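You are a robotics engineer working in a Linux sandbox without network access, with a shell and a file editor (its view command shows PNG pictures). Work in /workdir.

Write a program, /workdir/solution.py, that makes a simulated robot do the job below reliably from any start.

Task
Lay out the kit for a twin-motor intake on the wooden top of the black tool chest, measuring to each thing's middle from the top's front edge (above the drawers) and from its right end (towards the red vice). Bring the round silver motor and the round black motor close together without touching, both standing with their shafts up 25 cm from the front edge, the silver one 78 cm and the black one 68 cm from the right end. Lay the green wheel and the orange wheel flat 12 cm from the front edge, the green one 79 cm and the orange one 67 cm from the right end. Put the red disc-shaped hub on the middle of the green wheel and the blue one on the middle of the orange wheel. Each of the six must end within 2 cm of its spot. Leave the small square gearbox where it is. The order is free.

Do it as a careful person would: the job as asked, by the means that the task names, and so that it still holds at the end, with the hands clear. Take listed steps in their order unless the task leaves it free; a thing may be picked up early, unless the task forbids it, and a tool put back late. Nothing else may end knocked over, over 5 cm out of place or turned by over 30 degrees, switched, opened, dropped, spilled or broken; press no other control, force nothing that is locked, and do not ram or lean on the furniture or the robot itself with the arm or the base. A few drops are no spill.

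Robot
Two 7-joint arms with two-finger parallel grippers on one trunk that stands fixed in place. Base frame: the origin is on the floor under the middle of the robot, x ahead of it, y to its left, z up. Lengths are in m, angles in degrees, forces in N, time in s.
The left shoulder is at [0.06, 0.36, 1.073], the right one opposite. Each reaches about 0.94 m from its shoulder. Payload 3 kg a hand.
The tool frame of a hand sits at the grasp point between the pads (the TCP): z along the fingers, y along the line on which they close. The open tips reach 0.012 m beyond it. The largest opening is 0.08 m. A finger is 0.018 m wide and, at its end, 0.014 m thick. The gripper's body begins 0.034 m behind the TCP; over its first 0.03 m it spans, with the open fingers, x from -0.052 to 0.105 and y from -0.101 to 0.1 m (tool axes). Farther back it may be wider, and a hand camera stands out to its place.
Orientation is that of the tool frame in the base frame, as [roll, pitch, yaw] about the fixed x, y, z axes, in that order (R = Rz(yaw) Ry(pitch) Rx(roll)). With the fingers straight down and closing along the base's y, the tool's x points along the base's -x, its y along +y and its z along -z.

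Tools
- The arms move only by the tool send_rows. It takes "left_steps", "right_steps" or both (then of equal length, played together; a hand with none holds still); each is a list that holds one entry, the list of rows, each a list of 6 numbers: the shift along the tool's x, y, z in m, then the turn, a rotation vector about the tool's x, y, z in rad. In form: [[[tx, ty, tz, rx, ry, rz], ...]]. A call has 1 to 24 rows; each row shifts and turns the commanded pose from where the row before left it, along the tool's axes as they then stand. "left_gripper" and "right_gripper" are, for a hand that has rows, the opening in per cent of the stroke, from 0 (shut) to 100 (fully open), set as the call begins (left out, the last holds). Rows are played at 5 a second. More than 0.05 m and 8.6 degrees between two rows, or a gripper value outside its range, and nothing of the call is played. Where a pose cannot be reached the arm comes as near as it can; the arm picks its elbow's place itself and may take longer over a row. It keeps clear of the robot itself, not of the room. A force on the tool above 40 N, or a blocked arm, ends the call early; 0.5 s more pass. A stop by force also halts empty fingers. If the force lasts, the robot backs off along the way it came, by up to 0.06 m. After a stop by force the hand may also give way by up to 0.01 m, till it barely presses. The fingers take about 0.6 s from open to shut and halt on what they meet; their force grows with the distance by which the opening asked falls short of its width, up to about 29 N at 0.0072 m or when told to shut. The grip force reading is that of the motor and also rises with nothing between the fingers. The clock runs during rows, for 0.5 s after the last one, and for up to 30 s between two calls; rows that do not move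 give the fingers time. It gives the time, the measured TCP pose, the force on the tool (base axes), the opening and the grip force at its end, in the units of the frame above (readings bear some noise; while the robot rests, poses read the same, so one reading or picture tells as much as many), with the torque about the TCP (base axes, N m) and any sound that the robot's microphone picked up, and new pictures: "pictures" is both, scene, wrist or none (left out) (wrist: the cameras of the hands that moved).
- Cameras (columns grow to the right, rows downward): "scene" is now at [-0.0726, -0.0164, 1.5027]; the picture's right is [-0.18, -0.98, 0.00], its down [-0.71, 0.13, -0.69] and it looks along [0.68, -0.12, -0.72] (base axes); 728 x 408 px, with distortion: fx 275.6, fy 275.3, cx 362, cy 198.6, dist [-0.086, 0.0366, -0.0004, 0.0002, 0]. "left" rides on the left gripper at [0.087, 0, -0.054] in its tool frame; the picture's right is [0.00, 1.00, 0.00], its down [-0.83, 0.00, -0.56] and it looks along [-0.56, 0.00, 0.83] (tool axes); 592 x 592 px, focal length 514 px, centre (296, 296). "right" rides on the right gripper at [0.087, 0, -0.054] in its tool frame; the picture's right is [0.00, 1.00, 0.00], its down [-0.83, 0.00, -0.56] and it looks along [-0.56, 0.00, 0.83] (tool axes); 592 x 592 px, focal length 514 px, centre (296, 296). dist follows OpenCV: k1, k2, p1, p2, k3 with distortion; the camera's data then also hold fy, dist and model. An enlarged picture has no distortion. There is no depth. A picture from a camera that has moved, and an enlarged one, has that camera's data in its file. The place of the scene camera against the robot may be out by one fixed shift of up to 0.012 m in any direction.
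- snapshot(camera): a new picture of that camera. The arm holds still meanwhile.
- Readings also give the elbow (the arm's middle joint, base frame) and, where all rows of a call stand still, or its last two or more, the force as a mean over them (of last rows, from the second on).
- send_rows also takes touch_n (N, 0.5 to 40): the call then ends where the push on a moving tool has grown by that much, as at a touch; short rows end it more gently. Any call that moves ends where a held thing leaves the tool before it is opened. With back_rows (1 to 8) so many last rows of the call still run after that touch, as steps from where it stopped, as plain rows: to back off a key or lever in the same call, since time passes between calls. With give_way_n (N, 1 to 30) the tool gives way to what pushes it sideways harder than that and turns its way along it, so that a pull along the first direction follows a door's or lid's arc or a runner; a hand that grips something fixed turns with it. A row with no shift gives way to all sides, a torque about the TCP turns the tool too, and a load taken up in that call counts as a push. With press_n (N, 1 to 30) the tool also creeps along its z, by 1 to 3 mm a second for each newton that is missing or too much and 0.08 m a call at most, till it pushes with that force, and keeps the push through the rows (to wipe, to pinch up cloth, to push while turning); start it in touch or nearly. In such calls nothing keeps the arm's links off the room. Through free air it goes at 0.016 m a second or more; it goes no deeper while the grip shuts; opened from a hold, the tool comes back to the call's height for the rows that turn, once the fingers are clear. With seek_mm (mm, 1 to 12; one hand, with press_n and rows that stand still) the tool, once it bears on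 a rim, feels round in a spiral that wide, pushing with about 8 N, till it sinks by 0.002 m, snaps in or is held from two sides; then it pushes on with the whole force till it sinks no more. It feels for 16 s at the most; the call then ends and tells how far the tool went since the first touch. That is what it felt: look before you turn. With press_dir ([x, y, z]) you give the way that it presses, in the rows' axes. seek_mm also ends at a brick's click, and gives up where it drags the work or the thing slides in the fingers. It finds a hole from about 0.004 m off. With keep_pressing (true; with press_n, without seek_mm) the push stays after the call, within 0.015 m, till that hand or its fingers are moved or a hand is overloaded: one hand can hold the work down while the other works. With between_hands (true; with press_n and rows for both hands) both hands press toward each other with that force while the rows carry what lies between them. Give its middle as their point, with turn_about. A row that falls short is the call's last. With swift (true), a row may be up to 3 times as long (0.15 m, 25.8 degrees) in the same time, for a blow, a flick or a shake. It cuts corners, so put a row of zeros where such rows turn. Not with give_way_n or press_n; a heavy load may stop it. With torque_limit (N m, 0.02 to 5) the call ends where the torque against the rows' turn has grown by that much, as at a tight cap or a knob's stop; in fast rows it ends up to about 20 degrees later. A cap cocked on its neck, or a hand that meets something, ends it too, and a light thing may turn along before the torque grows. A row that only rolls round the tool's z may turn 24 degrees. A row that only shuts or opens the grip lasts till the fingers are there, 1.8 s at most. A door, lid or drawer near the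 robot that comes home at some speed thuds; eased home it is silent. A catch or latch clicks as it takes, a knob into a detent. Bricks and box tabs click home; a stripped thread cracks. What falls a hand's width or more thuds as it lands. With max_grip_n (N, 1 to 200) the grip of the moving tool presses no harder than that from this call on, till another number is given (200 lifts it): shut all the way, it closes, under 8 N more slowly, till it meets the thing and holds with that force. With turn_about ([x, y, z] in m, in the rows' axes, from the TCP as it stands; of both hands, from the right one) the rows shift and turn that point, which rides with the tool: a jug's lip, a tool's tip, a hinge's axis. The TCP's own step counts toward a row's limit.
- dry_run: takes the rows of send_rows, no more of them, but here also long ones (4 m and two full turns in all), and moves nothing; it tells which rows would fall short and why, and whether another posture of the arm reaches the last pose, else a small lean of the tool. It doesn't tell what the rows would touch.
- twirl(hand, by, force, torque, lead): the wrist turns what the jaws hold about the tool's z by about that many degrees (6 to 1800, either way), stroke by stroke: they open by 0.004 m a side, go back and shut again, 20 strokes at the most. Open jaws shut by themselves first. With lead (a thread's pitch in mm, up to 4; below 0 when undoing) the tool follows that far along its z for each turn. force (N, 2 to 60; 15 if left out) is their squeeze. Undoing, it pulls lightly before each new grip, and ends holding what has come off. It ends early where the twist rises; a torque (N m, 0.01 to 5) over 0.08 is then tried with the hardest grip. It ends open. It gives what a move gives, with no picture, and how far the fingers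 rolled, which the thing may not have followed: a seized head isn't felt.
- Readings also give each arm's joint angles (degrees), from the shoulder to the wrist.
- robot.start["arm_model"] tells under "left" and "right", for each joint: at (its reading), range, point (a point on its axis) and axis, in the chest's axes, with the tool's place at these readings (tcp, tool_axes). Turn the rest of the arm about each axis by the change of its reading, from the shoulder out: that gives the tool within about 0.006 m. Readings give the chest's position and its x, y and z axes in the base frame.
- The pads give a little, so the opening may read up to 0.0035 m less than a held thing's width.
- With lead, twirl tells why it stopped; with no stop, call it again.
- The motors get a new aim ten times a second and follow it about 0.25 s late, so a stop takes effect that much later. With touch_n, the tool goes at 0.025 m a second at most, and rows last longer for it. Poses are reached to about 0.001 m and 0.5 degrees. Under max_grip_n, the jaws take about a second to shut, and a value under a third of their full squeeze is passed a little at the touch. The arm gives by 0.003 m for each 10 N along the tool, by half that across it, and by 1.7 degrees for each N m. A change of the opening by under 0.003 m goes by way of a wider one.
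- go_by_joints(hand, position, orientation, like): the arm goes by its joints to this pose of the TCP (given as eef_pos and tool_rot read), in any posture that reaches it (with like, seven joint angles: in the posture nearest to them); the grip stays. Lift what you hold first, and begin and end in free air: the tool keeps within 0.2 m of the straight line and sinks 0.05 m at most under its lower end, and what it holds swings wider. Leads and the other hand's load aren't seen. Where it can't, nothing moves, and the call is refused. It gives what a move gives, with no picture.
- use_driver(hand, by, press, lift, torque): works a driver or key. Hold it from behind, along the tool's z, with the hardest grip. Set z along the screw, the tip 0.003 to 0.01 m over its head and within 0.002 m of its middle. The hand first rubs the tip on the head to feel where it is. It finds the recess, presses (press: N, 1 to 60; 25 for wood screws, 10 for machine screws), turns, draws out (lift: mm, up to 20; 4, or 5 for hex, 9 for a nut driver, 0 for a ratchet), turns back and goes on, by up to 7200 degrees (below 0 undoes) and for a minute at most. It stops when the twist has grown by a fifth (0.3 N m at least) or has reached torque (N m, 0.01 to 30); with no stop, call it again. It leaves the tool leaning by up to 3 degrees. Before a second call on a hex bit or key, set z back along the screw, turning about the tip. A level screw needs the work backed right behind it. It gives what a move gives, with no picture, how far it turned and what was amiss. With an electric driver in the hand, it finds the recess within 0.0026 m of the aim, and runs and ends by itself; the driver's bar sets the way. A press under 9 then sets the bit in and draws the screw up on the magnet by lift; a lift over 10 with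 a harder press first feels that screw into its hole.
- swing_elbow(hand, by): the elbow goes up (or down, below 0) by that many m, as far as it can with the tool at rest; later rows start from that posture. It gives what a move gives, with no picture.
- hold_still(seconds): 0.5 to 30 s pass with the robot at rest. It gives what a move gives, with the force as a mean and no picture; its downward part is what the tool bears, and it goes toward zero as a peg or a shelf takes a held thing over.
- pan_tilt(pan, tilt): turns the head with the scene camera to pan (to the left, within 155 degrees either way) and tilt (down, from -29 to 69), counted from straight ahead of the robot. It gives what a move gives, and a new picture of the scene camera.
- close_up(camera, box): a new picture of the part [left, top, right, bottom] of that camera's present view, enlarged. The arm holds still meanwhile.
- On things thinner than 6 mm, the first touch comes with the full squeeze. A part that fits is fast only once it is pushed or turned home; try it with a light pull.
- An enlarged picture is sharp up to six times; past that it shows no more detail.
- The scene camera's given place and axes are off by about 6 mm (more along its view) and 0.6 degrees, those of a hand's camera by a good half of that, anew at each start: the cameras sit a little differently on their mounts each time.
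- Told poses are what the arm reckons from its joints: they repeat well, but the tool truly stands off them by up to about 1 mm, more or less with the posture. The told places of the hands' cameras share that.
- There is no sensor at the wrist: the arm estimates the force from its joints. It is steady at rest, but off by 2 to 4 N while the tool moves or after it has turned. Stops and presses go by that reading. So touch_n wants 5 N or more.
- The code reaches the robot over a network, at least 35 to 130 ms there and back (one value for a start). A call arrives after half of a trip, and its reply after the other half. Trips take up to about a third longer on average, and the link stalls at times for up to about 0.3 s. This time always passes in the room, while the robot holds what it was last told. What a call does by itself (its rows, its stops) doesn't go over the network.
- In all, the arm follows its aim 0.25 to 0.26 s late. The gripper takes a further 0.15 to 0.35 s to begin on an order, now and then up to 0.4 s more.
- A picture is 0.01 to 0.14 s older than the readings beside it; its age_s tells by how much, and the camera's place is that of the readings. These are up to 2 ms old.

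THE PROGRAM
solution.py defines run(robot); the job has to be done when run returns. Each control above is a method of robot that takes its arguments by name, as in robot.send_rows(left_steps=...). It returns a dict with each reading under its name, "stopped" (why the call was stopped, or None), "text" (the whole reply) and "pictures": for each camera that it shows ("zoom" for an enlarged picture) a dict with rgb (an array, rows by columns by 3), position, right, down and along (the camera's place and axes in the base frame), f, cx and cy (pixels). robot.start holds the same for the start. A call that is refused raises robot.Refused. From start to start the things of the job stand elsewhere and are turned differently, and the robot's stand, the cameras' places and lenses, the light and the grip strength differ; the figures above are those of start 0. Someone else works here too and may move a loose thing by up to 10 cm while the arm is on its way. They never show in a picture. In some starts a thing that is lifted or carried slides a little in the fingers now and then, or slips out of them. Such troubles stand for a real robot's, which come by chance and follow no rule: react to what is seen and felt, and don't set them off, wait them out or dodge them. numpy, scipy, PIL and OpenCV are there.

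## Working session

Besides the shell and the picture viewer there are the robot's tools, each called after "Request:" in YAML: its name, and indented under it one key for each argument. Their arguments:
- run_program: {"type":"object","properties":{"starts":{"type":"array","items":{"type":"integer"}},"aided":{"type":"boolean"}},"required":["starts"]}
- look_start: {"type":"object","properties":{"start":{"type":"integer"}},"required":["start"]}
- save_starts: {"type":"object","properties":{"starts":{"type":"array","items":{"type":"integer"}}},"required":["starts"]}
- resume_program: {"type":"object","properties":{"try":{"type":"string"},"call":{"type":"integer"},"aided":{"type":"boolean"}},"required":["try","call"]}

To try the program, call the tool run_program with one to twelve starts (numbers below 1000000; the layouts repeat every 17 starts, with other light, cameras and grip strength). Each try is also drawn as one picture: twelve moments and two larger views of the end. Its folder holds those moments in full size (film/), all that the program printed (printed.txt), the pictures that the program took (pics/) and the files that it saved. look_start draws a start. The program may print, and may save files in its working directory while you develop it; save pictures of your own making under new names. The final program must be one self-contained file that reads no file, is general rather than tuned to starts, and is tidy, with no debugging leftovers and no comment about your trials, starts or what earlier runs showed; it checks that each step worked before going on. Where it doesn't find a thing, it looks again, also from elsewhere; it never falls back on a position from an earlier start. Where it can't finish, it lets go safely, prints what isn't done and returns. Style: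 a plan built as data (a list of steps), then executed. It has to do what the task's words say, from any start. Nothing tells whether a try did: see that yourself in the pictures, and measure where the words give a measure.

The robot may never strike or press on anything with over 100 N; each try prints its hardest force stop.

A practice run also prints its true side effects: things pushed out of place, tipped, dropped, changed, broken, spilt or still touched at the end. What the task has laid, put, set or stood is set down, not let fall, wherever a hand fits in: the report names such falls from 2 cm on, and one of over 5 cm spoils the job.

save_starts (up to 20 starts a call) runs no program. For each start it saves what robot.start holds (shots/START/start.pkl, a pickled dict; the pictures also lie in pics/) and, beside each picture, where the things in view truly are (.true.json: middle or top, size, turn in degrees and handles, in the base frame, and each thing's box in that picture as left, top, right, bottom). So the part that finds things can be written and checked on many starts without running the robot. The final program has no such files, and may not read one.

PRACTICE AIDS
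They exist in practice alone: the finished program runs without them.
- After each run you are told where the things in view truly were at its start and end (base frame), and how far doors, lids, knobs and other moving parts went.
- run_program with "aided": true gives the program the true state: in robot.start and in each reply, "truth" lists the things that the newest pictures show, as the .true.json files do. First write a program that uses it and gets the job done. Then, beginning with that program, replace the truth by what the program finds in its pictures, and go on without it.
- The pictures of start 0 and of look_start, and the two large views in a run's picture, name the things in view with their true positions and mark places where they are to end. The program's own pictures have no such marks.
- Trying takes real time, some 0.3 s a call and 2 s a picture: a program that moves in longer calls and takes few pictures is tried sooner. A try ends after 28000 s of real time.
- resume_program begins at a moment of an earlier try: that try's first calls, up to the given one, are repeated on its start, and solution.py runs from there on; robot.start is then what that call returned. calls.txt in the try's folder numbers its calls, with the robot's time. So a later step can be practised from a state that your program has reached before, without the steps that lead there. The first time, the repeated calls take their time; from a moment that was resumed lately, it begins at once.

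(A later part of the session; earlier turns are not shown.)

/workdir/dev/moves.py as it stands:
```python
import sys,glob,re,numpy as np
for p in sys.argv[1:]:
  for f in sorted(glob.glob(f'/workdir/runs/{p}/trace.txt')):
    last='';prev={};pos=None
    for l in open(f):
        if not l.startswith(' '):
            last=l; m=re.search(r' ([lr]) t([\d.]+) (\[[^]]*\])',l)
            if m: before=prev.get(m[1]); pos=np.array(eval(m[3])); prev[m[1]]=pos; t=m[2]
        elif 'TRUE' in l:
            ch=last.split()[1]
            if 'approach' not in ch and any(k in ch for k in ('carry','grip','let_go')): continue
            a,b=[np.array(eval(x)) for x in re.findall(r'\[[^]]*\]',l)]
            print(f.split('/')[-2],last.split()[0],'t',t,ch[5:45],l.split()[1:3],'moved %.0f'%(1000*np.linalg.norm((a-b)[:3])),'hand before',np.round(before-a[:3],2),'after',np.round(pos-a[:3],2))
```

Request:
run_program:
  starts: [2,4,7,11,13,34,43,59,27,18]
  aided: true

```text
start 2: the program ran to its end; ended at 317 s after 164 calls; force stops 0; side effects: none; picture: runs/010_start2/film.png
truly, at the start (base frame, m): motor middle [0.868, 0.174, 1.042], turned 146.0 degrees; tool chest top top [0.85, -0.03, 0.995], turned -90.0 degrees; motor middle [0.828, -0.258, 1.042], turned 30.0 degrees; intake wheel middle [0.743, 0.269, 1.007], turned -61.0 degrees; intake wheel middle [0.706, -0.19, 1.007], turned -91.0 degrees; wheel hub middle [0.729, 0.128, 1.004], turned 174.0 degrees; wheel hub middle [0.643, -0.422, 1.004], turned 118.0 degrees
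truly, at the end (base frame, m): motor middle [0.792, 0.012, 1.042], turned 134.0 degrees; tool chest top top [0.85, -0.03, 0.995], turned -90.0 degrees; motor middle [0.792, -0.089, 1.042], turned 55.0 degrees; intake wheel middle [0.663, 0.022, 1.007], turned -83.0 degrees; intake wheel middle [0.661, -0.099, 1.007], turned -83.0 degrees; wheel hub middle [0.664, 0.021, 1.029], turned 164.0 degrees; wheel hub middle [0.661, -0.099, 1.029], turned 147.0 degrees
truly, parts that move: drill bits drawer slides from 0 (shut) to 408 (open) mm: 0 at the start, 0 to 0 on the way, 0 at the end; screwdrivers drawer slides from 0 (shut) to 408 (open) mm: 0 at the start, 0 to 0 on the way, 0 at the end; wrenches drawer slides from 0 (shut) to 408 (open) mm: 0 at the start, 0 to 0 on the way, 0 at the end
  cal [  0.9  -0.7 -10.5] [0.31 0.26 0.1 ] [0.7426 0.2695 0.9957] misfit 0.16
  cal [-4.4 -0.9 -3. ] [ 0.03  0.18 -0.55] [ 0.7065 -0.1898  0.9956] misfit 0.18
  top [ 0.5425 -0.7687  0.9956] 0.07
Done: the silver motor lies 1 mm from its spot
Done: the black motor lies 0 mm from its spot
Done: the green wheel lies 1 mm from its spot
Done: the orange wheel lies 1 mm from its spot
Done: the red hub lies 1 mm from its spot
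Done: the blue hub lies 1 mm from its spot
  cpu 28 s, 45 pictures

start 4: the program ran to its end; ended at 314 s after 166 calls; force stops 0; side effects: none; picture: runs/010_start4/film.png
truly, at the start (base frame, m): motor middle [0.82, 0.373, 1.042], turned -96.0 degrees; tool chest top top [0.85, 0.07, 0.995], turned -90.0 degrees; motor middle [0.843, -0.146, 1.042], turned -119.0 degrees; intake wheel middle [0.674, 0.202, 1.007], turned 22.0 degrees; intake wheel middle [0.719, -0.223, 1.007], turned 126.0 degrees; wheel hub middle [0.598, 0.354, 1.004], turned -170.0 degrees; wheel hub middle [0.601, -0.191, 1.004], turned 115.0 degrees
truly, at the end (base frame, m): motor middle [0.792, 0.108, 1.042], turned -116.0 degrees; tool chest top top [0.85, 0.07, 0.995], turned -90.0 degrees; motor middle [0.789, 0.009, 1.042], turned -107.0 degrees; intake wheel middle [0.661, 0.119, 1.007], turned 14.0 degrees; intake wheel middle [0.661, -0.001, 1.007], turned 145.0 degrees; wheel hub middle [0.661, 0.119, 1.029], turned 170.0 degrees; wheel hub middle [0.662, -0.001, 1.029], turned 129.0 degrees
truly, parts that move: drill bits drawer slides from 0 (shut) to 408 (open) mm: 0 at the start, 0 to 0 on the way, 0 at the end; wrenches drawer slides from 0 (shut) to 408 (open) mm: 0 at the start, 0 to 0 on the way, 0 at the end; screwdrivers drawer slides from 0 (shut) to 408 (open) mm: 0 at the start, 0 to 0 on the way, 0 at the end
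  cal [1.1 0.4 1.2] [ 0.22 -0.21 -0.12] [0.6733 0.2026 0.9955] misfit 0.15
  cal [-2.3 -0.1  4.2] [-0.22  0.35 -0.45] [ 0.7198 -0.223   0.9967] misfit 0.19
  top [ 0.5408 -0.6711  0.9961] -0.03
Done: the silver motor lies 0 mm from its spot
Done: the black motor lies 3 mm from its spot
Done: the green wheel lies 2 mm from its spot
Done: the orange wheel lies 1 mm from its spot
Done: the red hub lies 1 mm from its spot
Done: the blue hub lies 1 mm from its spot
  cpu 26 s, 45 pictures

start 7: the program ran to its end; ended at 339 s after 176 calls; force stops 0; side effects: none; picture: runs/010_start7/film.png
truly, at the start (base frame, m): motor middle [0.861, 0.099, 1.042], turned -26.0 degrees; tool chest top top [0.85, 0.02, 0.995], turned -90.0 degrees; motor middle [0.865, -0.226, 1.042], turned 64.0 degrees; intake wheel middle [0.754, 0.206, 1.007], turned -82.0 degrees; intake wheel middle [0.736, -0.324, 1.007], turned 114.0 degrees; wheel hub middle [0.579, 0.349, 1.004], turned 169.0 degrees; wheel hub middle [0.572, -0.402, 1.004], turned 39.0 degrees
truly, at the end (base frame, m): motor middle [0.793, 0.061, 1.042], turned -35.0 degrees; tool chest top top [0.85, 0.02, 0.995], turned -90.0 degrees; motor middle [0.792, -0.039, 1.042], turned 90.0 degrees; intake wheel middle [0.663, 0.071, 1.007], turned -96.0 degrees; intake wheel middle [0.662, -0.049, 1.007], turned 139.0 degrees; wheel hub middle [0.665, 0.069, 1.029], turned 144.0 degrees; wheel hub middle [0.663, -0.049, 1.029], turned 71.0 degrees
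truly, parts that move: drill bits drawer slides from 0 (shut) to 408 (open) mm: 0 at the start, 0 to 0 on the way, 0 at the end; screwdrivers drawer slides from 0 (shut) to 408 (open) mm: 0 at the start, 0 to 0 on the way, 0 at the end; wrenches drawer slides from 0 (shut) to 408 (open) mm: 0 at the start, 0 to 0 on the way, 0 at the end
  cal [ 0.4 -0.6  2.1] [ 0.2  -0.05  0.31] [0.7541 0.2046 0.995 ] misfit 0.24
  cal [-0.4 -1.5  3.8] [ 0.22 -0.25 -0.18] [ 0.7362 -0.3238  0.9955] misfit 0.13
  top [ 0.542  -0.7188  0.9953] 0.02
Done: the silver motor lies 1 mm from its spot
Done: the black motor lies 2 mm from its spot
Done: the green wheel lies 2 mm from its spot
Done: the orange wheel lies 2 mm from its spot
Done: the red hub lies 2 mm from its spot
Done: the blue hub lies 2 mm from its spot
  cpu 28 s, 49 pictures

start 11: the program ran to its end; ended at 335 s after 175 calls; force stops 0; side effects: none; picture: runs/010_start11/film.png
truly, at the start (base frame, m): motor middle [0.845, 0.307, 1.042], turned 93.0 degrees; tool chest top top [0.9, 0.02, 0.995], turned -90.0 degrees; motor middle [0.824, -0.208, 1.042], turned -99.0 degrees; intake wheel middle [0.739, 0.171, 1.007], turned -99.0 degrees; intake wheel middle [0.701, -0.324, 1.007], turned 110.0 degrees; wheel hub middle [0.703, 0.36, 1.004], turned -123.0 degrees; wheel hub middle [0.684, -0.168, 1.004], turned 172.0 degrees
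truly, at the end (base frame, m): motor middle [0.84, 0.061, 1.042], turned 76.0 degrees; tool chest top top [0.9, 0.02, 0.995], turned -90.0 degrees; motor middle [0.841, -0.038, 1.042], turned -65.0 degrees; intake wheel middle [0.711, 0.071, 1.007], turned -107.0 degrees; intake wheel middle [0.71, -0.049, 1.007], turned 143.0 degrees; wheel hub middle [0.71, 0.072, 1.029], turned -147.0 degrees; wheel hub middle [0.71, -0.049, 1.029], turned -180.0 degrees
truly, parts that move: drill bits drawer slides from 0 (shut) to 408 (open) mm: 0 at the start, 0 to 0 on the way, 0 at the end; wrenches drawer slides from 0 (shut) to 408 (open) mm: 0 at the start, 0 to 0 on the way, 0 at the end; screwdrivers drawer slides from 0 (shut) to 408 (open) mm: 0 at the start, 0 to 0 on the way, 0 at the end
  cal [ 1.8 -0.5  6.3] [ 0.09  0.3  -0.19] [0.7394 0.1716 0.995 ] misfit 0.18
  cal [ 1.2 -2.6 -4.4] [-0.23  0.23  0.3 ] [ 0.7008 -0.3249  0.9947] misfit 0.18
  top [ 0.5904 -0.7192  0.9949] -0.02
Done: the silver motor lies 1 mm from its spot
Done: the black motor lies 2 mm from its spot
Done: the green wheel lies 2 mm from its spot
Done: the orange wheel lies 2 mm from its spot
Done: the red hub lies 1 mm from its spot
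Done: the blue hub lies 1 mm from its spot
  cpu 30 s, 50 pictures

start 13: the program ran to its end; ended at 344 s after 183 calls; force stops 0; side effects: none; picture: runs/010_start13/film.png
truly, at the start (base frame, m): motor middle [0.848, 0.17, 1.042], turned -16.0 degrees; tool chest top top [0.9, 0.07, 0.995], turned -90.0 degrees; motor middle [0.859, -0.15, 1.042], turned 0.0 degrees; intake wheel middle [0.721, 0.39, 1.007], turned -79.0 degrees; intake wheel middle [0.733, -0.127, 1.007], turned 48.0 degrees; wheel hub middle [0.684, 0.489, 1.004], turned 55.0 degrees; wheel hub middle [0.734, -0.345, 1.004], turned -19.0 degrees
truly, at the end (base frame, m): motor middle [0.841, 0.111, 1.042], turned -20.0 degrees; tool chest top top [0.9, 0.07, 0.995], turned -90.0 degrees; motor middle [0.841, 0.011, 1.042], turned 11.0 degrees; intake wheel middle [0.718, 0.119, 1.007], turned -126.0 degrees; intake wheel middle [0.707, 0.0, 1.007], turned 57.0 degrees; wheel hub middle [0.718, 0.119, 1.029], turned 23.0 degrees; wheel hub middle [0.707, -0.001, 1.029], turned 12.0 degrees
truly, parts that move: drill bits drawer slides from 0 (shut) to 408 (open) mm: 0 at the start, 0 to 0 on the way, 0 at the end; screwdrivers drawer slides from 0 (shut) to 408 (open) mm: 0 at the start, 0 to 0 on the way, 0 at the end; wrenches drawer slides from 0 (shut) to 408 (open) mm: 0 at the start, 0 to 0 on the way, 0 at the end
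  cal [ 0.4 -6.5 -3.7] [ 0.17 -0.05  0.26] [0.7219 0.3907 0.9953] misfit 0.19
  cal [ 1.3  1.  -4.6] [0.1  0.61 0.1 ] [ 0.733  -0.1276  0.9948] misfit 0.20
  top [ 0.5908 -0.6689  0.995 ] -0.01
blue hub: the right hand didn't get there (stopped in row 21 (right hand): the held thing left the tool; the commanded pose is now the measured one); looking again
Done: the silver motor lies 1 mm from its spot
Done: the black motor lies 1 mm from its spot
Done: the green wheel lies 7 mm from its spot
Done: the orange wheel lies 4 mm from its spot
Done: the red hub lies 1 mm from its spot
Done: the blue hub lies 1 mm from its spot
  cpu 31 s, 49 pictures

start 34: the program ran to its end; ended at 354 s after 186 calls; force stops 0; side effects: none; picture: runs/010_start34/film.png
truly, at the start (base frame, m): motor middle [0.85, 0.169, 1.042], turned 0.0 degrees; tool chest top top [0.85, 0.02, 0.995], turned -90.0 degrees; motor middle [0.836, -0.199, 1.042], turned -79.0 degrees; intake wheel middle [0.749, 0.156, 1.007], turned 132.0 degrees; intake wheel middle [0.752, -0.388, 1.007], turned 49.0 degrees; wheel hub middle [0.632, 0.254, 1.004], turned -84.0 degrees; wheel hub middle [0.595, -0.394, 1.004], turned 46.0 degrees
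truly, at the end (base frame, m): motor middle [0.792, 0.062, 1.042], turned -7.0 degrees; tool chest top top [0.85, 0.02, 0.995], turned -90.0 degrees; motor middle [0.792, -0.038, 1.042], turned -67.0 degrees; intake wheel middle [0.663, 0.07, 1.007], turned 123.0 degrees; intake wheel middle [0.661, -0.049, 1.007], turned 79.0 degrees; wheel hub middle [0.663, 0.072, 1.029], turned -99.0 degrees; wheel hub middle [0.662, -0.049, 1.029], turned 71.0 degrees
truly, parts that move: drill bits drawer slides from 0 (shut) to 408 (open) mm: 0 at the start, 0 to 0 on the way, 0 at the end; screwdrivers drawer slides from 0 (shut) to 408 (open) mm: 0 at the start, 0 to 0 on the way, 0 at the end; wrenches drawer slides from 0 (shut) to 408 (open) mm: 0 at the start, 0 to 0 on the way, 0 at the end
  cal [-0.8  1.1 -3.9] [ 0.05 -0.21 -0.08] [0.7489 0.1571 0.9959] misfit 0.22
  cal [2.2 1.3 3.6] [ 0.3  -0.06  0.23] [ 0.7522 -0.388   0.9951] misfit 0.17
  top [ 0.5425 -0.7186  0.9955] 0.05
blue hub: the right hand didn't get there (stopped in row 8 (right hand): the held thing left the tool; the commanded pose is now the measured one); looking again
Done: the silver motor lies 2 mm from its spot
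Done: the black motor lies 2 mm from its spot
Done: the green wheel lies 1 mm from its spot
Done: the orange wheel lies 2 mm from its spot
Done: the red hub lies 2 mm from its spot
Done: the blue hub lies 1 mm from its spot
  cpu 29 s, 50 pictures

start 43: the program ran to its end; ended at 356 s after 189 calls; force stops 0; side effects: none; picture: runs/010_start43/film.png
truly, at the start (base frame, m): motor middle [0.846, 0.25, 1.042], turned 128.0 degrees; tool chest top top [0.9, 0.02, 0.995], turned -90.0 degrees; motor middle [0.853, -0.226, 1.042], turned 82.0 degrees; intake wheel middle [0.72, 0.173, 1.007], turned 59.0 degrees; intake wheel middle [0.69, -0.349, 1.007], turned -116.0 degrees; wheel hub middle [0.699, 0.415, 1.004], turned -139.0 degrees; wheel hub middle [0.686, -0.242, 1.004], turned -52.0 degrees
truly, at the end (base frame, m): motor middle [0.843, 0.058, 1.042], turned 115.0 degrees; tool chest top top [0.9, 0.02, 0.995], turned -90.0 degrees; motor middle [0.842, -0.038, 1.042], turned 107.0 degrees; intake wheel middle [0.712, 0.069, 1.007], turned 50.0 degrees; intake wheel middle [0.71, -0.049, 1.007], turned -83.0 degrees; wheel hub middle [0.713, 0.07, 1.029], turned -144.0 degrees; wheel hub middle [0.712, -0.049, 1.029], turned -42.0 degrees
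truly, parts that move: drill bits drawer slides from 0 (shut) to 408 (open) mm: 0 at the start, 0 to 0 on the way, 0 at the end; wrenches drawer slides from 0 (shut) to 408 (open) mm: 0 at the start, 0 to 0 on the way, 0 at the end; screwdrivers drawer slides from 0 (shut) to 408 (open) mm: 0 at the start, 0 to 0 on the way, 0 at the end
  cal [-1.8  1.5  1.2] [0.31 0.07 0.34] [0.7189 0.1745 0.9953] misfit 0.16
  cal [ 2.   0.1 -6.5] [ 0.33 -0.25 -0.07] [ 0.69   -0.3498  0.9949] misfit 0.17
  top [ 0.59   -0.7199  0.9951] -0.09
red hub: the left hand didn't get there (stopped in row 22 (left hand): the held thing left the tool; the commanded pose is now the measured one); looking again
Done: the silver motor lies 0 mm from its spot
Done: the black motor lies 4 mm from its spot
Done: the green wheel lies 1 mm from its spot
Done: the orange wheel lies 3 mm from its spot
Done: the red hub lies 1 mm from its spot
Done: the blue hub lies 0 mm from its spot
  cpu 32 s, 51 pictures

start 59: the program ran to its end; ended at 324 s after 174 calls; force stops 0; side effects: none; picture: runs/010_start59/film.png
truly, at the start (base frame, m): motor middle [0.835, 0.14, 1.042], turned 92.0 degrees; tool chest top top [0.85, 0.02, 0.995], turned -90.0 degrees; motor middle [0.853, -0.192, 1.042], turned -174.0 degrees; intake wheel middle [0.781, 0.277, 1.007], turned -143.0 degrees; intake wheel middle [0.742, -0.315, 1.007], turned -122.0 degrees; wheel hub middle [0.659, 0.36, 1.004], turned 57.0 degrees; wheel hub middle [0.608, -0.33, 1.004], turned -31.0 degrees
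truly, at the end (base frame, m): motor middle [0.792, 0.059, 1.042], turned 92.0 degrees; tool chest top top [0.85, 0.02, 0.995], turned -90.0 degrees; motor middle [0.792, -0.041, 1.042], turned -150.0 degrees; intake wheel middle [0.662, 0.07, 1.007], turned -163.0 degrees; intake wheel middle [0.662, -0.051, 1.007], turned -98.0 degrees; wheel hub middle [0.661, 0.069, 1.029], turned 32.0 degrees; wheel hub middle [0.663, -0.05, 1.029], turned -6.0 degrees
truly, parts that move: drill bits drawer slides from 0 (shut) to 408 (open) mm: 0 at the start, 0 to 0 on the way, 0 at the end; screwdrivers drawer slides from 0 (shut) to 408 (open) mm: 0 at the start, 0 to 0 on the way, 0 at the end; wrenches drawer slides from 0 (shut) to 408 (open) mm: 0 at the start, 0 to 0 on the way, 0 at the end
  cal [ 0.1 -1.7  3.4] [-0.    0.2   0.35] [0.7807 0.275  0.995 ] misfit 0.30
  cal [-1.4  3.6 -3.3] [0.37 0.28 0.18] [ 0.7417 -0.3151  0.9967] misfit 0.21
  top [ 0.5417 -0.7204  0.9958] -0.04
Done: the silver motor lies 3 mm from its spot
Done: the black motor lies 3 mm from its spot
Done: the green wheel lies 1 mm from its spot
Done: the orange wheel lies 3 mm from its spot
Done: the red hub lies 2 mm from its spot
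Done: the blue hub lies 2 mm from its spot
  cpu 28 s, 49 pictures

start 27: the program ran to its end; ended at 280 s after 162 calls; force stops 0; side effects: none; picture: runs/010_start27/film.png
truly, at the start (base frame, m): motor middle [0.838, -0.316, 1.042], turned -57.0 degrees; tool chest top top [0.651, -0.552, 0.995], turned -135.0 degrees; motor middle [0.477, -0.684, 1.042], turned 87.0 degrees; intake wheel middle [0.683, -0.287, 1.007], turned -111.0 degrees; intake wheel middle [0.315, -0.633, 1.007], turned -32.0 degrees; wheel hub middle [0.651, -0.173, 1.004], turned 107.0 degrees; wheel hub middle [0.356, -0.521, 1.004], turned -130.0 degrees
truly, at the end (base frame, m): motor middle [0.639, -0.48, 1.042], turned -71.0 degrees; tool chest top top [0.651, -0.552, 0.995], turned -135.0 degrees; motor middle [0.568, -0.551, 1.042], turned 104.0 degrees; intake wheel middle [0.554, -0.382, 1.007], turned -116.0 degrees; intake wheel middle [0.469, -0.466, 1.007], turned 13.0 degrees; wheel hub middle [0.554, -0.381, 1.029], turned 86.0 degrees; wheel hub middle [0.47, -0.466, 1.029], turned -116.0 degrees
truly, parts that move: drill bits drawer slides from 0 (shut) to 408 (open) mm: 0 at the start, 0 to 0 on the way, 0 at the end; wrenches drawer slides from 0 (shut) to 408 (open) mm: 0 at the start, 0 to 0 on the way, 0 at the end; screwdrivers drawer slides from 0 (shut) to 408 (open) mm: 0 at the start, 0 to 0 on the way, 0 at the end
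  cal [ 0.2 -2.4 -5. ] [-0.05  0.3  -0.16] [ 0.6834 -0.2866  0.9946] misfit 0.15
  cal [1.3 3.9 5.5] [-0.03 -0.1   0.11] [ 0.3152 -0.633   0.9952] misfit 0.15
  top [-0.0885 -0.8568  0.9949] -44.88
Done: the silver motor lies 1 mm from its spot
Done: the black motor lies 1 mm from its spot
Done: the green wheel lies 0 mm from its spot
Done: the orange wheel lies 0 mm from its spot
Done: the red hub lies 2 mm from its spot
Done: the blue hub lies 1 mm from its spot
  cpu 29 s, 46 pictures

start 18: the program ran to its end; ended at 314 s after 164 calls; force stops 0; side effects: none; picture: runs/010_start18/film.png
truly, at the start (base frame, m): motor middle [0.837, 0.268, 1.042], turned 94.0 degrees; tool chest top top [0.85, 0.07, 0.995], turned -90.0 degrees; motor middle [0.809, -0.184, 1.042], turned 71.0 degrees; intake wheel middle [0.646, 0.057, 1.007], turned 1.0 degrees; intake wheel middle [0.666, -0.081, 1.007], turned 92.0 degrees; wheel hub middle [0.586, 0.298, 1.004], turned -75.0 degrees; wheel hub middle [0.59, -0.341, 1.004], turned -117.0 degrees; gearbox middle [0.941, 0.15, 1.03], turned 0.0 degrees
truly, at the end (base frame, m): motor middle [0.793, 0.11, 1.042], turned 82.0 degrees; tool chest top top [0.85, 0.07, 0.995], turned -90.0 degrees; motor middle [0.792, 0.011, 1.042], turned 84.0 degrees; intake wheel middle [0.663, 0.12, 1.007], turned 6.0 degrees; intake wheel middle [0.662, 0.0, 1.007], turned 99.0 degrees; wheel hub middle [0.665, 0.121, 1.029], turned -90.0 degrees; wheel hub middle [0.664, 0.001, 1.029], turned -88.0 degrees
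truly, parts that move: drill bits drawer slides from 0 (shut) to 408 (open) mm: 0 at the start, 0 to 0 on the way, 0 at the end; screwdrivers drawer slides from 0 (shut) to 408 (open) mm: 0 at the start, 0 to 0 on the way, 0 at the end; wrenches drawer slides from 0 (shut) to 408 (open) mm: 0 at the start, 0 to 0 on the way, 0 at the end
  cal [-2.2  2.2  6.1] [-0.37 -0.36  0.04] [0.6457 0.0584 0.9956] misfit 0.17
  cal [-3.9  4.5  0.8] [ 0.25 -0.12  0.5 ] [ 0.6652 -0.0807  0.9947] misfit 0.22
  top [ 0.5412 -0.6687  0.9952] -0.05
Done: the silver motor lies 1 mm from its spot
Done: the black motor lies 1 mm from its spot
Done: the green wheel lies 1 mm from its spot
Done: the orange wheel lies 1 mm from its spot
Done: the red hub lies 2 mm from its spot
Done: the blue hub lies 2 mm from its spot
  cpu 26 s, 44 pictures
```

```bash
cd /workdir; mkdir -p keep && cp dev/sol.py keep/sol_010.py; python3 dev/moves.py '010*'; for s in 13 34 43; do echo == $s; grep -B4 -A3 "held thing" runs/010_start$s/trace.txt | cut -c1-200 | sed 's/ q\[[^]]*\]//'; done; echo; grep -B1 "TRUE green\|TRUE orange" runs/010_start13/trace.txt | cut -c1-200 | sed 's/ q\[[^]]*\]//'
```

```text
010_start11 69 t 124.4 swing<travel<approach<carry<lay ['black', 'motor'] moved 83 hand before [-0.04 -0.01  0.21] after [-0.   -0.    0.14]
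010_start11 70 t 125.9 approach<carry<lay ['black', 'motor'] moved 6 hand before [-0.01  0.08  0.14] after [-0.01  0.08  0.13]
010_start27 81 t 133.0 approach<carry<lay ['green', 'wheel'] moved 88 hand before [ 0.   -0.    0.14] after [0.   0.   0.06]
010_start34 49 t 90.2 swing<travel<approach<carry<lay ['silver', 'motor'] moved 80 hand before [-0.04  0.01  0.21] after [-0.    0.    0.14]
010_start43 104 t 190.7 approach<carry<lay ['orange', 'wheel'] moved 98 hand before [ 0.   -0.    0.14] after [-0.   -0.    0.06]
010_start59 51 t 87.5 swing<travel<approach<carry<lay ['silver', 'motor'] moved 92 hand before [-0.04  0.01  0.21] after [-0.   -0.    0.14]
010_start7 51 t 91.4 swing<travel<approach<carry<lay ['silver', 'motor'] moved 85 hand before [-0.04  0.01  0.21] after [-0.   -0.    0.14]
== 13
151 feel_towards<grip<carry<lay r t283.0 [0.7339, -0.3455, 1.0142] [179.9, -14.0, 1.3] F[-0.8, 1.2, -0.7] g0.05 0.0  
152 set_fingers<grip<carry<lay r t284.6 [0.734, -0.3456, 1.0143] [180.0, -14.0, 1.2] F[-0.3, 0.6, 1.5] g0.0264 28.8  
153 move<carry<lay r t286.8 [0.7333, -0.3452, 1.0573] [179.9, -14.0, 1.3] F[-0.1, 1.7, -2.3] g0.0264 29.4  
      TRUE blue hub [0.734, -0.346, 0.995, 0.0] -> [0.733, -0.345, 1.038, 0.0]
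154 move<carry<lay r t291.4 [0.7138, -0.0419, 1.0584] [-179.7, -14.1, 25.3] F[-1.0, 2.2, -1.0] g0.0 20.1 stopped in row 21 (right hand): the held thing left the tool; t
      TRUE blue hub [0.733, -0.345, 1.038, 0.0] -> [0.716, -0.11, 0.995, 0.0]
155 move<let_go<carry<lay r t293.7 [0.7136, -0.043, 1.0883] [-179.8, -14.1, 25.3] F[-0.1, 1.4, -1.0] g0.0 19.7  
156 move<rise<let_go<carry<lay r t295.2 [0.7133, -0.0426, 1.1348] [-179.8, -14.1, 25.3] F[-1.8, 1.5, -1.3] g0.0 20.2  
== 34
      saw blue hub [-0.0, -0.3, 0.5] 1.00
156 set_fingers<grip<carry<lay r t294.6 [0.5945, -0.3941, 1.046] [179.6, -13.8, -3.4] F[-0.8, 0.4, 2.5] g0.0499 0.0  
157 feel_towards<grip<carry<lay r t296.9 [0.5946, -0.3942, 1.0148] [-179.9, -13.9, -3.5] F[1.7, -1.2, -1.6] g0.0499 0.1  
158 set_fingers<grip<carry<lay r t298.6 [0.5946, -0.3942, 1.0149] [-179.9, -13.9, -3.5] F[1.6, -1.4, -1.4] g0.0262 36.0  
159 move<carry<lay r t300.7 [0.5955, -0.3942, 1.0574] [-179.9, -14.0, -4.0] F[0.8, 0.7, -3.4] g0.0 27.9 stopped in row 8 (right hand): the held thing left the tool; the
      TRUE blue hub [0.595, -0.394, 0.995, 0.0] -> [0.596, -0.392, 0.995, 0.0]
160 move<let_go<carry<lay r t302.9 [0.5953, -0.3946, 1.0869] [-179.9, -14.0, -4.0] F[0.1, 0.3, -2.0] g0.0 28.0  
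161 move<rise<let_go<carry<lay r t304.6 [0.5953, -0.3945, 1.1361] [-179.9, -14.0, -4.0] F[1.3, 0.2, -0.7] g0.0 27.7  
== 43
136 feel_towards<grip<carry<lay l t252.4 [0.6972, 0.4158, 1.0144] [-180.0, -14.2, 4.7] F[-0.4, 0.7, 0.1] g0.05 0.1  
137 set_fingers<grip<carry<lay l t254.4 [0.6972, 0.4159, 1.0147] [-180.0, -14.2, 4.7] F[-0.5, 0.9, 0.1] g0.0266 38.7  
138 move<carry<lay l t256.6 [0.6976, 0.4158, 1.0572] [180.0, -13.8, 5.2] F[-1.2, -0.6, -2.3] g0.0266 38.2  
      TRUE red hub [0.699, 0.416, 0.995, 0.0] -> [0.699, 0.416, 1.037, 0.0]
139 move<carry<lay l t261.4 [0.71, 0.1047, 1.0587] [-179.9, -14.1, -21.0] F[-2.4, -1.9, -0.4] g0.0 29.7 stopped in row 22 (left hand): the held thing left the tool; the 
      TRUE red hub [0.699, 0.416, 1.037, 0.0] -> [0.71, 0.171, 0.995, 0.0]
140 move<let_go<carry<lay l t263.6 [0.7102, 0.1056, 1.0879] [-179.9, -14.1, -21.0] F[-1.7, -1.8, -0.2] g0.0 29.7  
141 move<rise<let_go<carry<lay l t265.2 [0.7105, 0.1055, 1.1354] [-179.9, -14.1, -21.0] F[-0.5, -1.9, -0.5] g0.0 30.0  

94 move<carry<lay l t169.8 [0.7215, 0.3907, 1.0299] [179.9, -22.0, 17.7] F[0.2, -0.7, -3.0] g0.075 28.4  
      TRUE green wheel [0.721, 0.39, 0.995, 0.0] -> [0.721, 0.39, 1.014, 0.0]
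95 move<carry<lay l t174.3 [0.7102, 0.1204, 1.0301] [-180.0, -22.2, -20.1] F[-0.8, 1.6, 1.2] g0.0722 28.7  
      TRUE green wheel [0.721, 0.39, 1.014, 0.0] -> [0.717, 0.118, 0.995, 0.0]
--
111 move<carry<lay r t204.1 [0.7333, -0.1271, 1.0297] [-180.0, -22.1, 18.9] F[0.4, -1.3, -0.5] g0.0755 29.1  
      TRUE orange wheel [0.733, -0.127, 0.995, 0.0] -> [0.733, -0.127, 1.014, 0.0]
112 move<carry<lay r t207.0 [0.7104, 0.0013, 1.0292] [179.9, -21.9, 29.3] F[1.0, -0.8, 0.0] g0.0746 27.0  
      TRUE orange wheel [0.733, -0.127, 1.014, 0.0] -> [0.707, 0.0, 0.995, 0.0]
```

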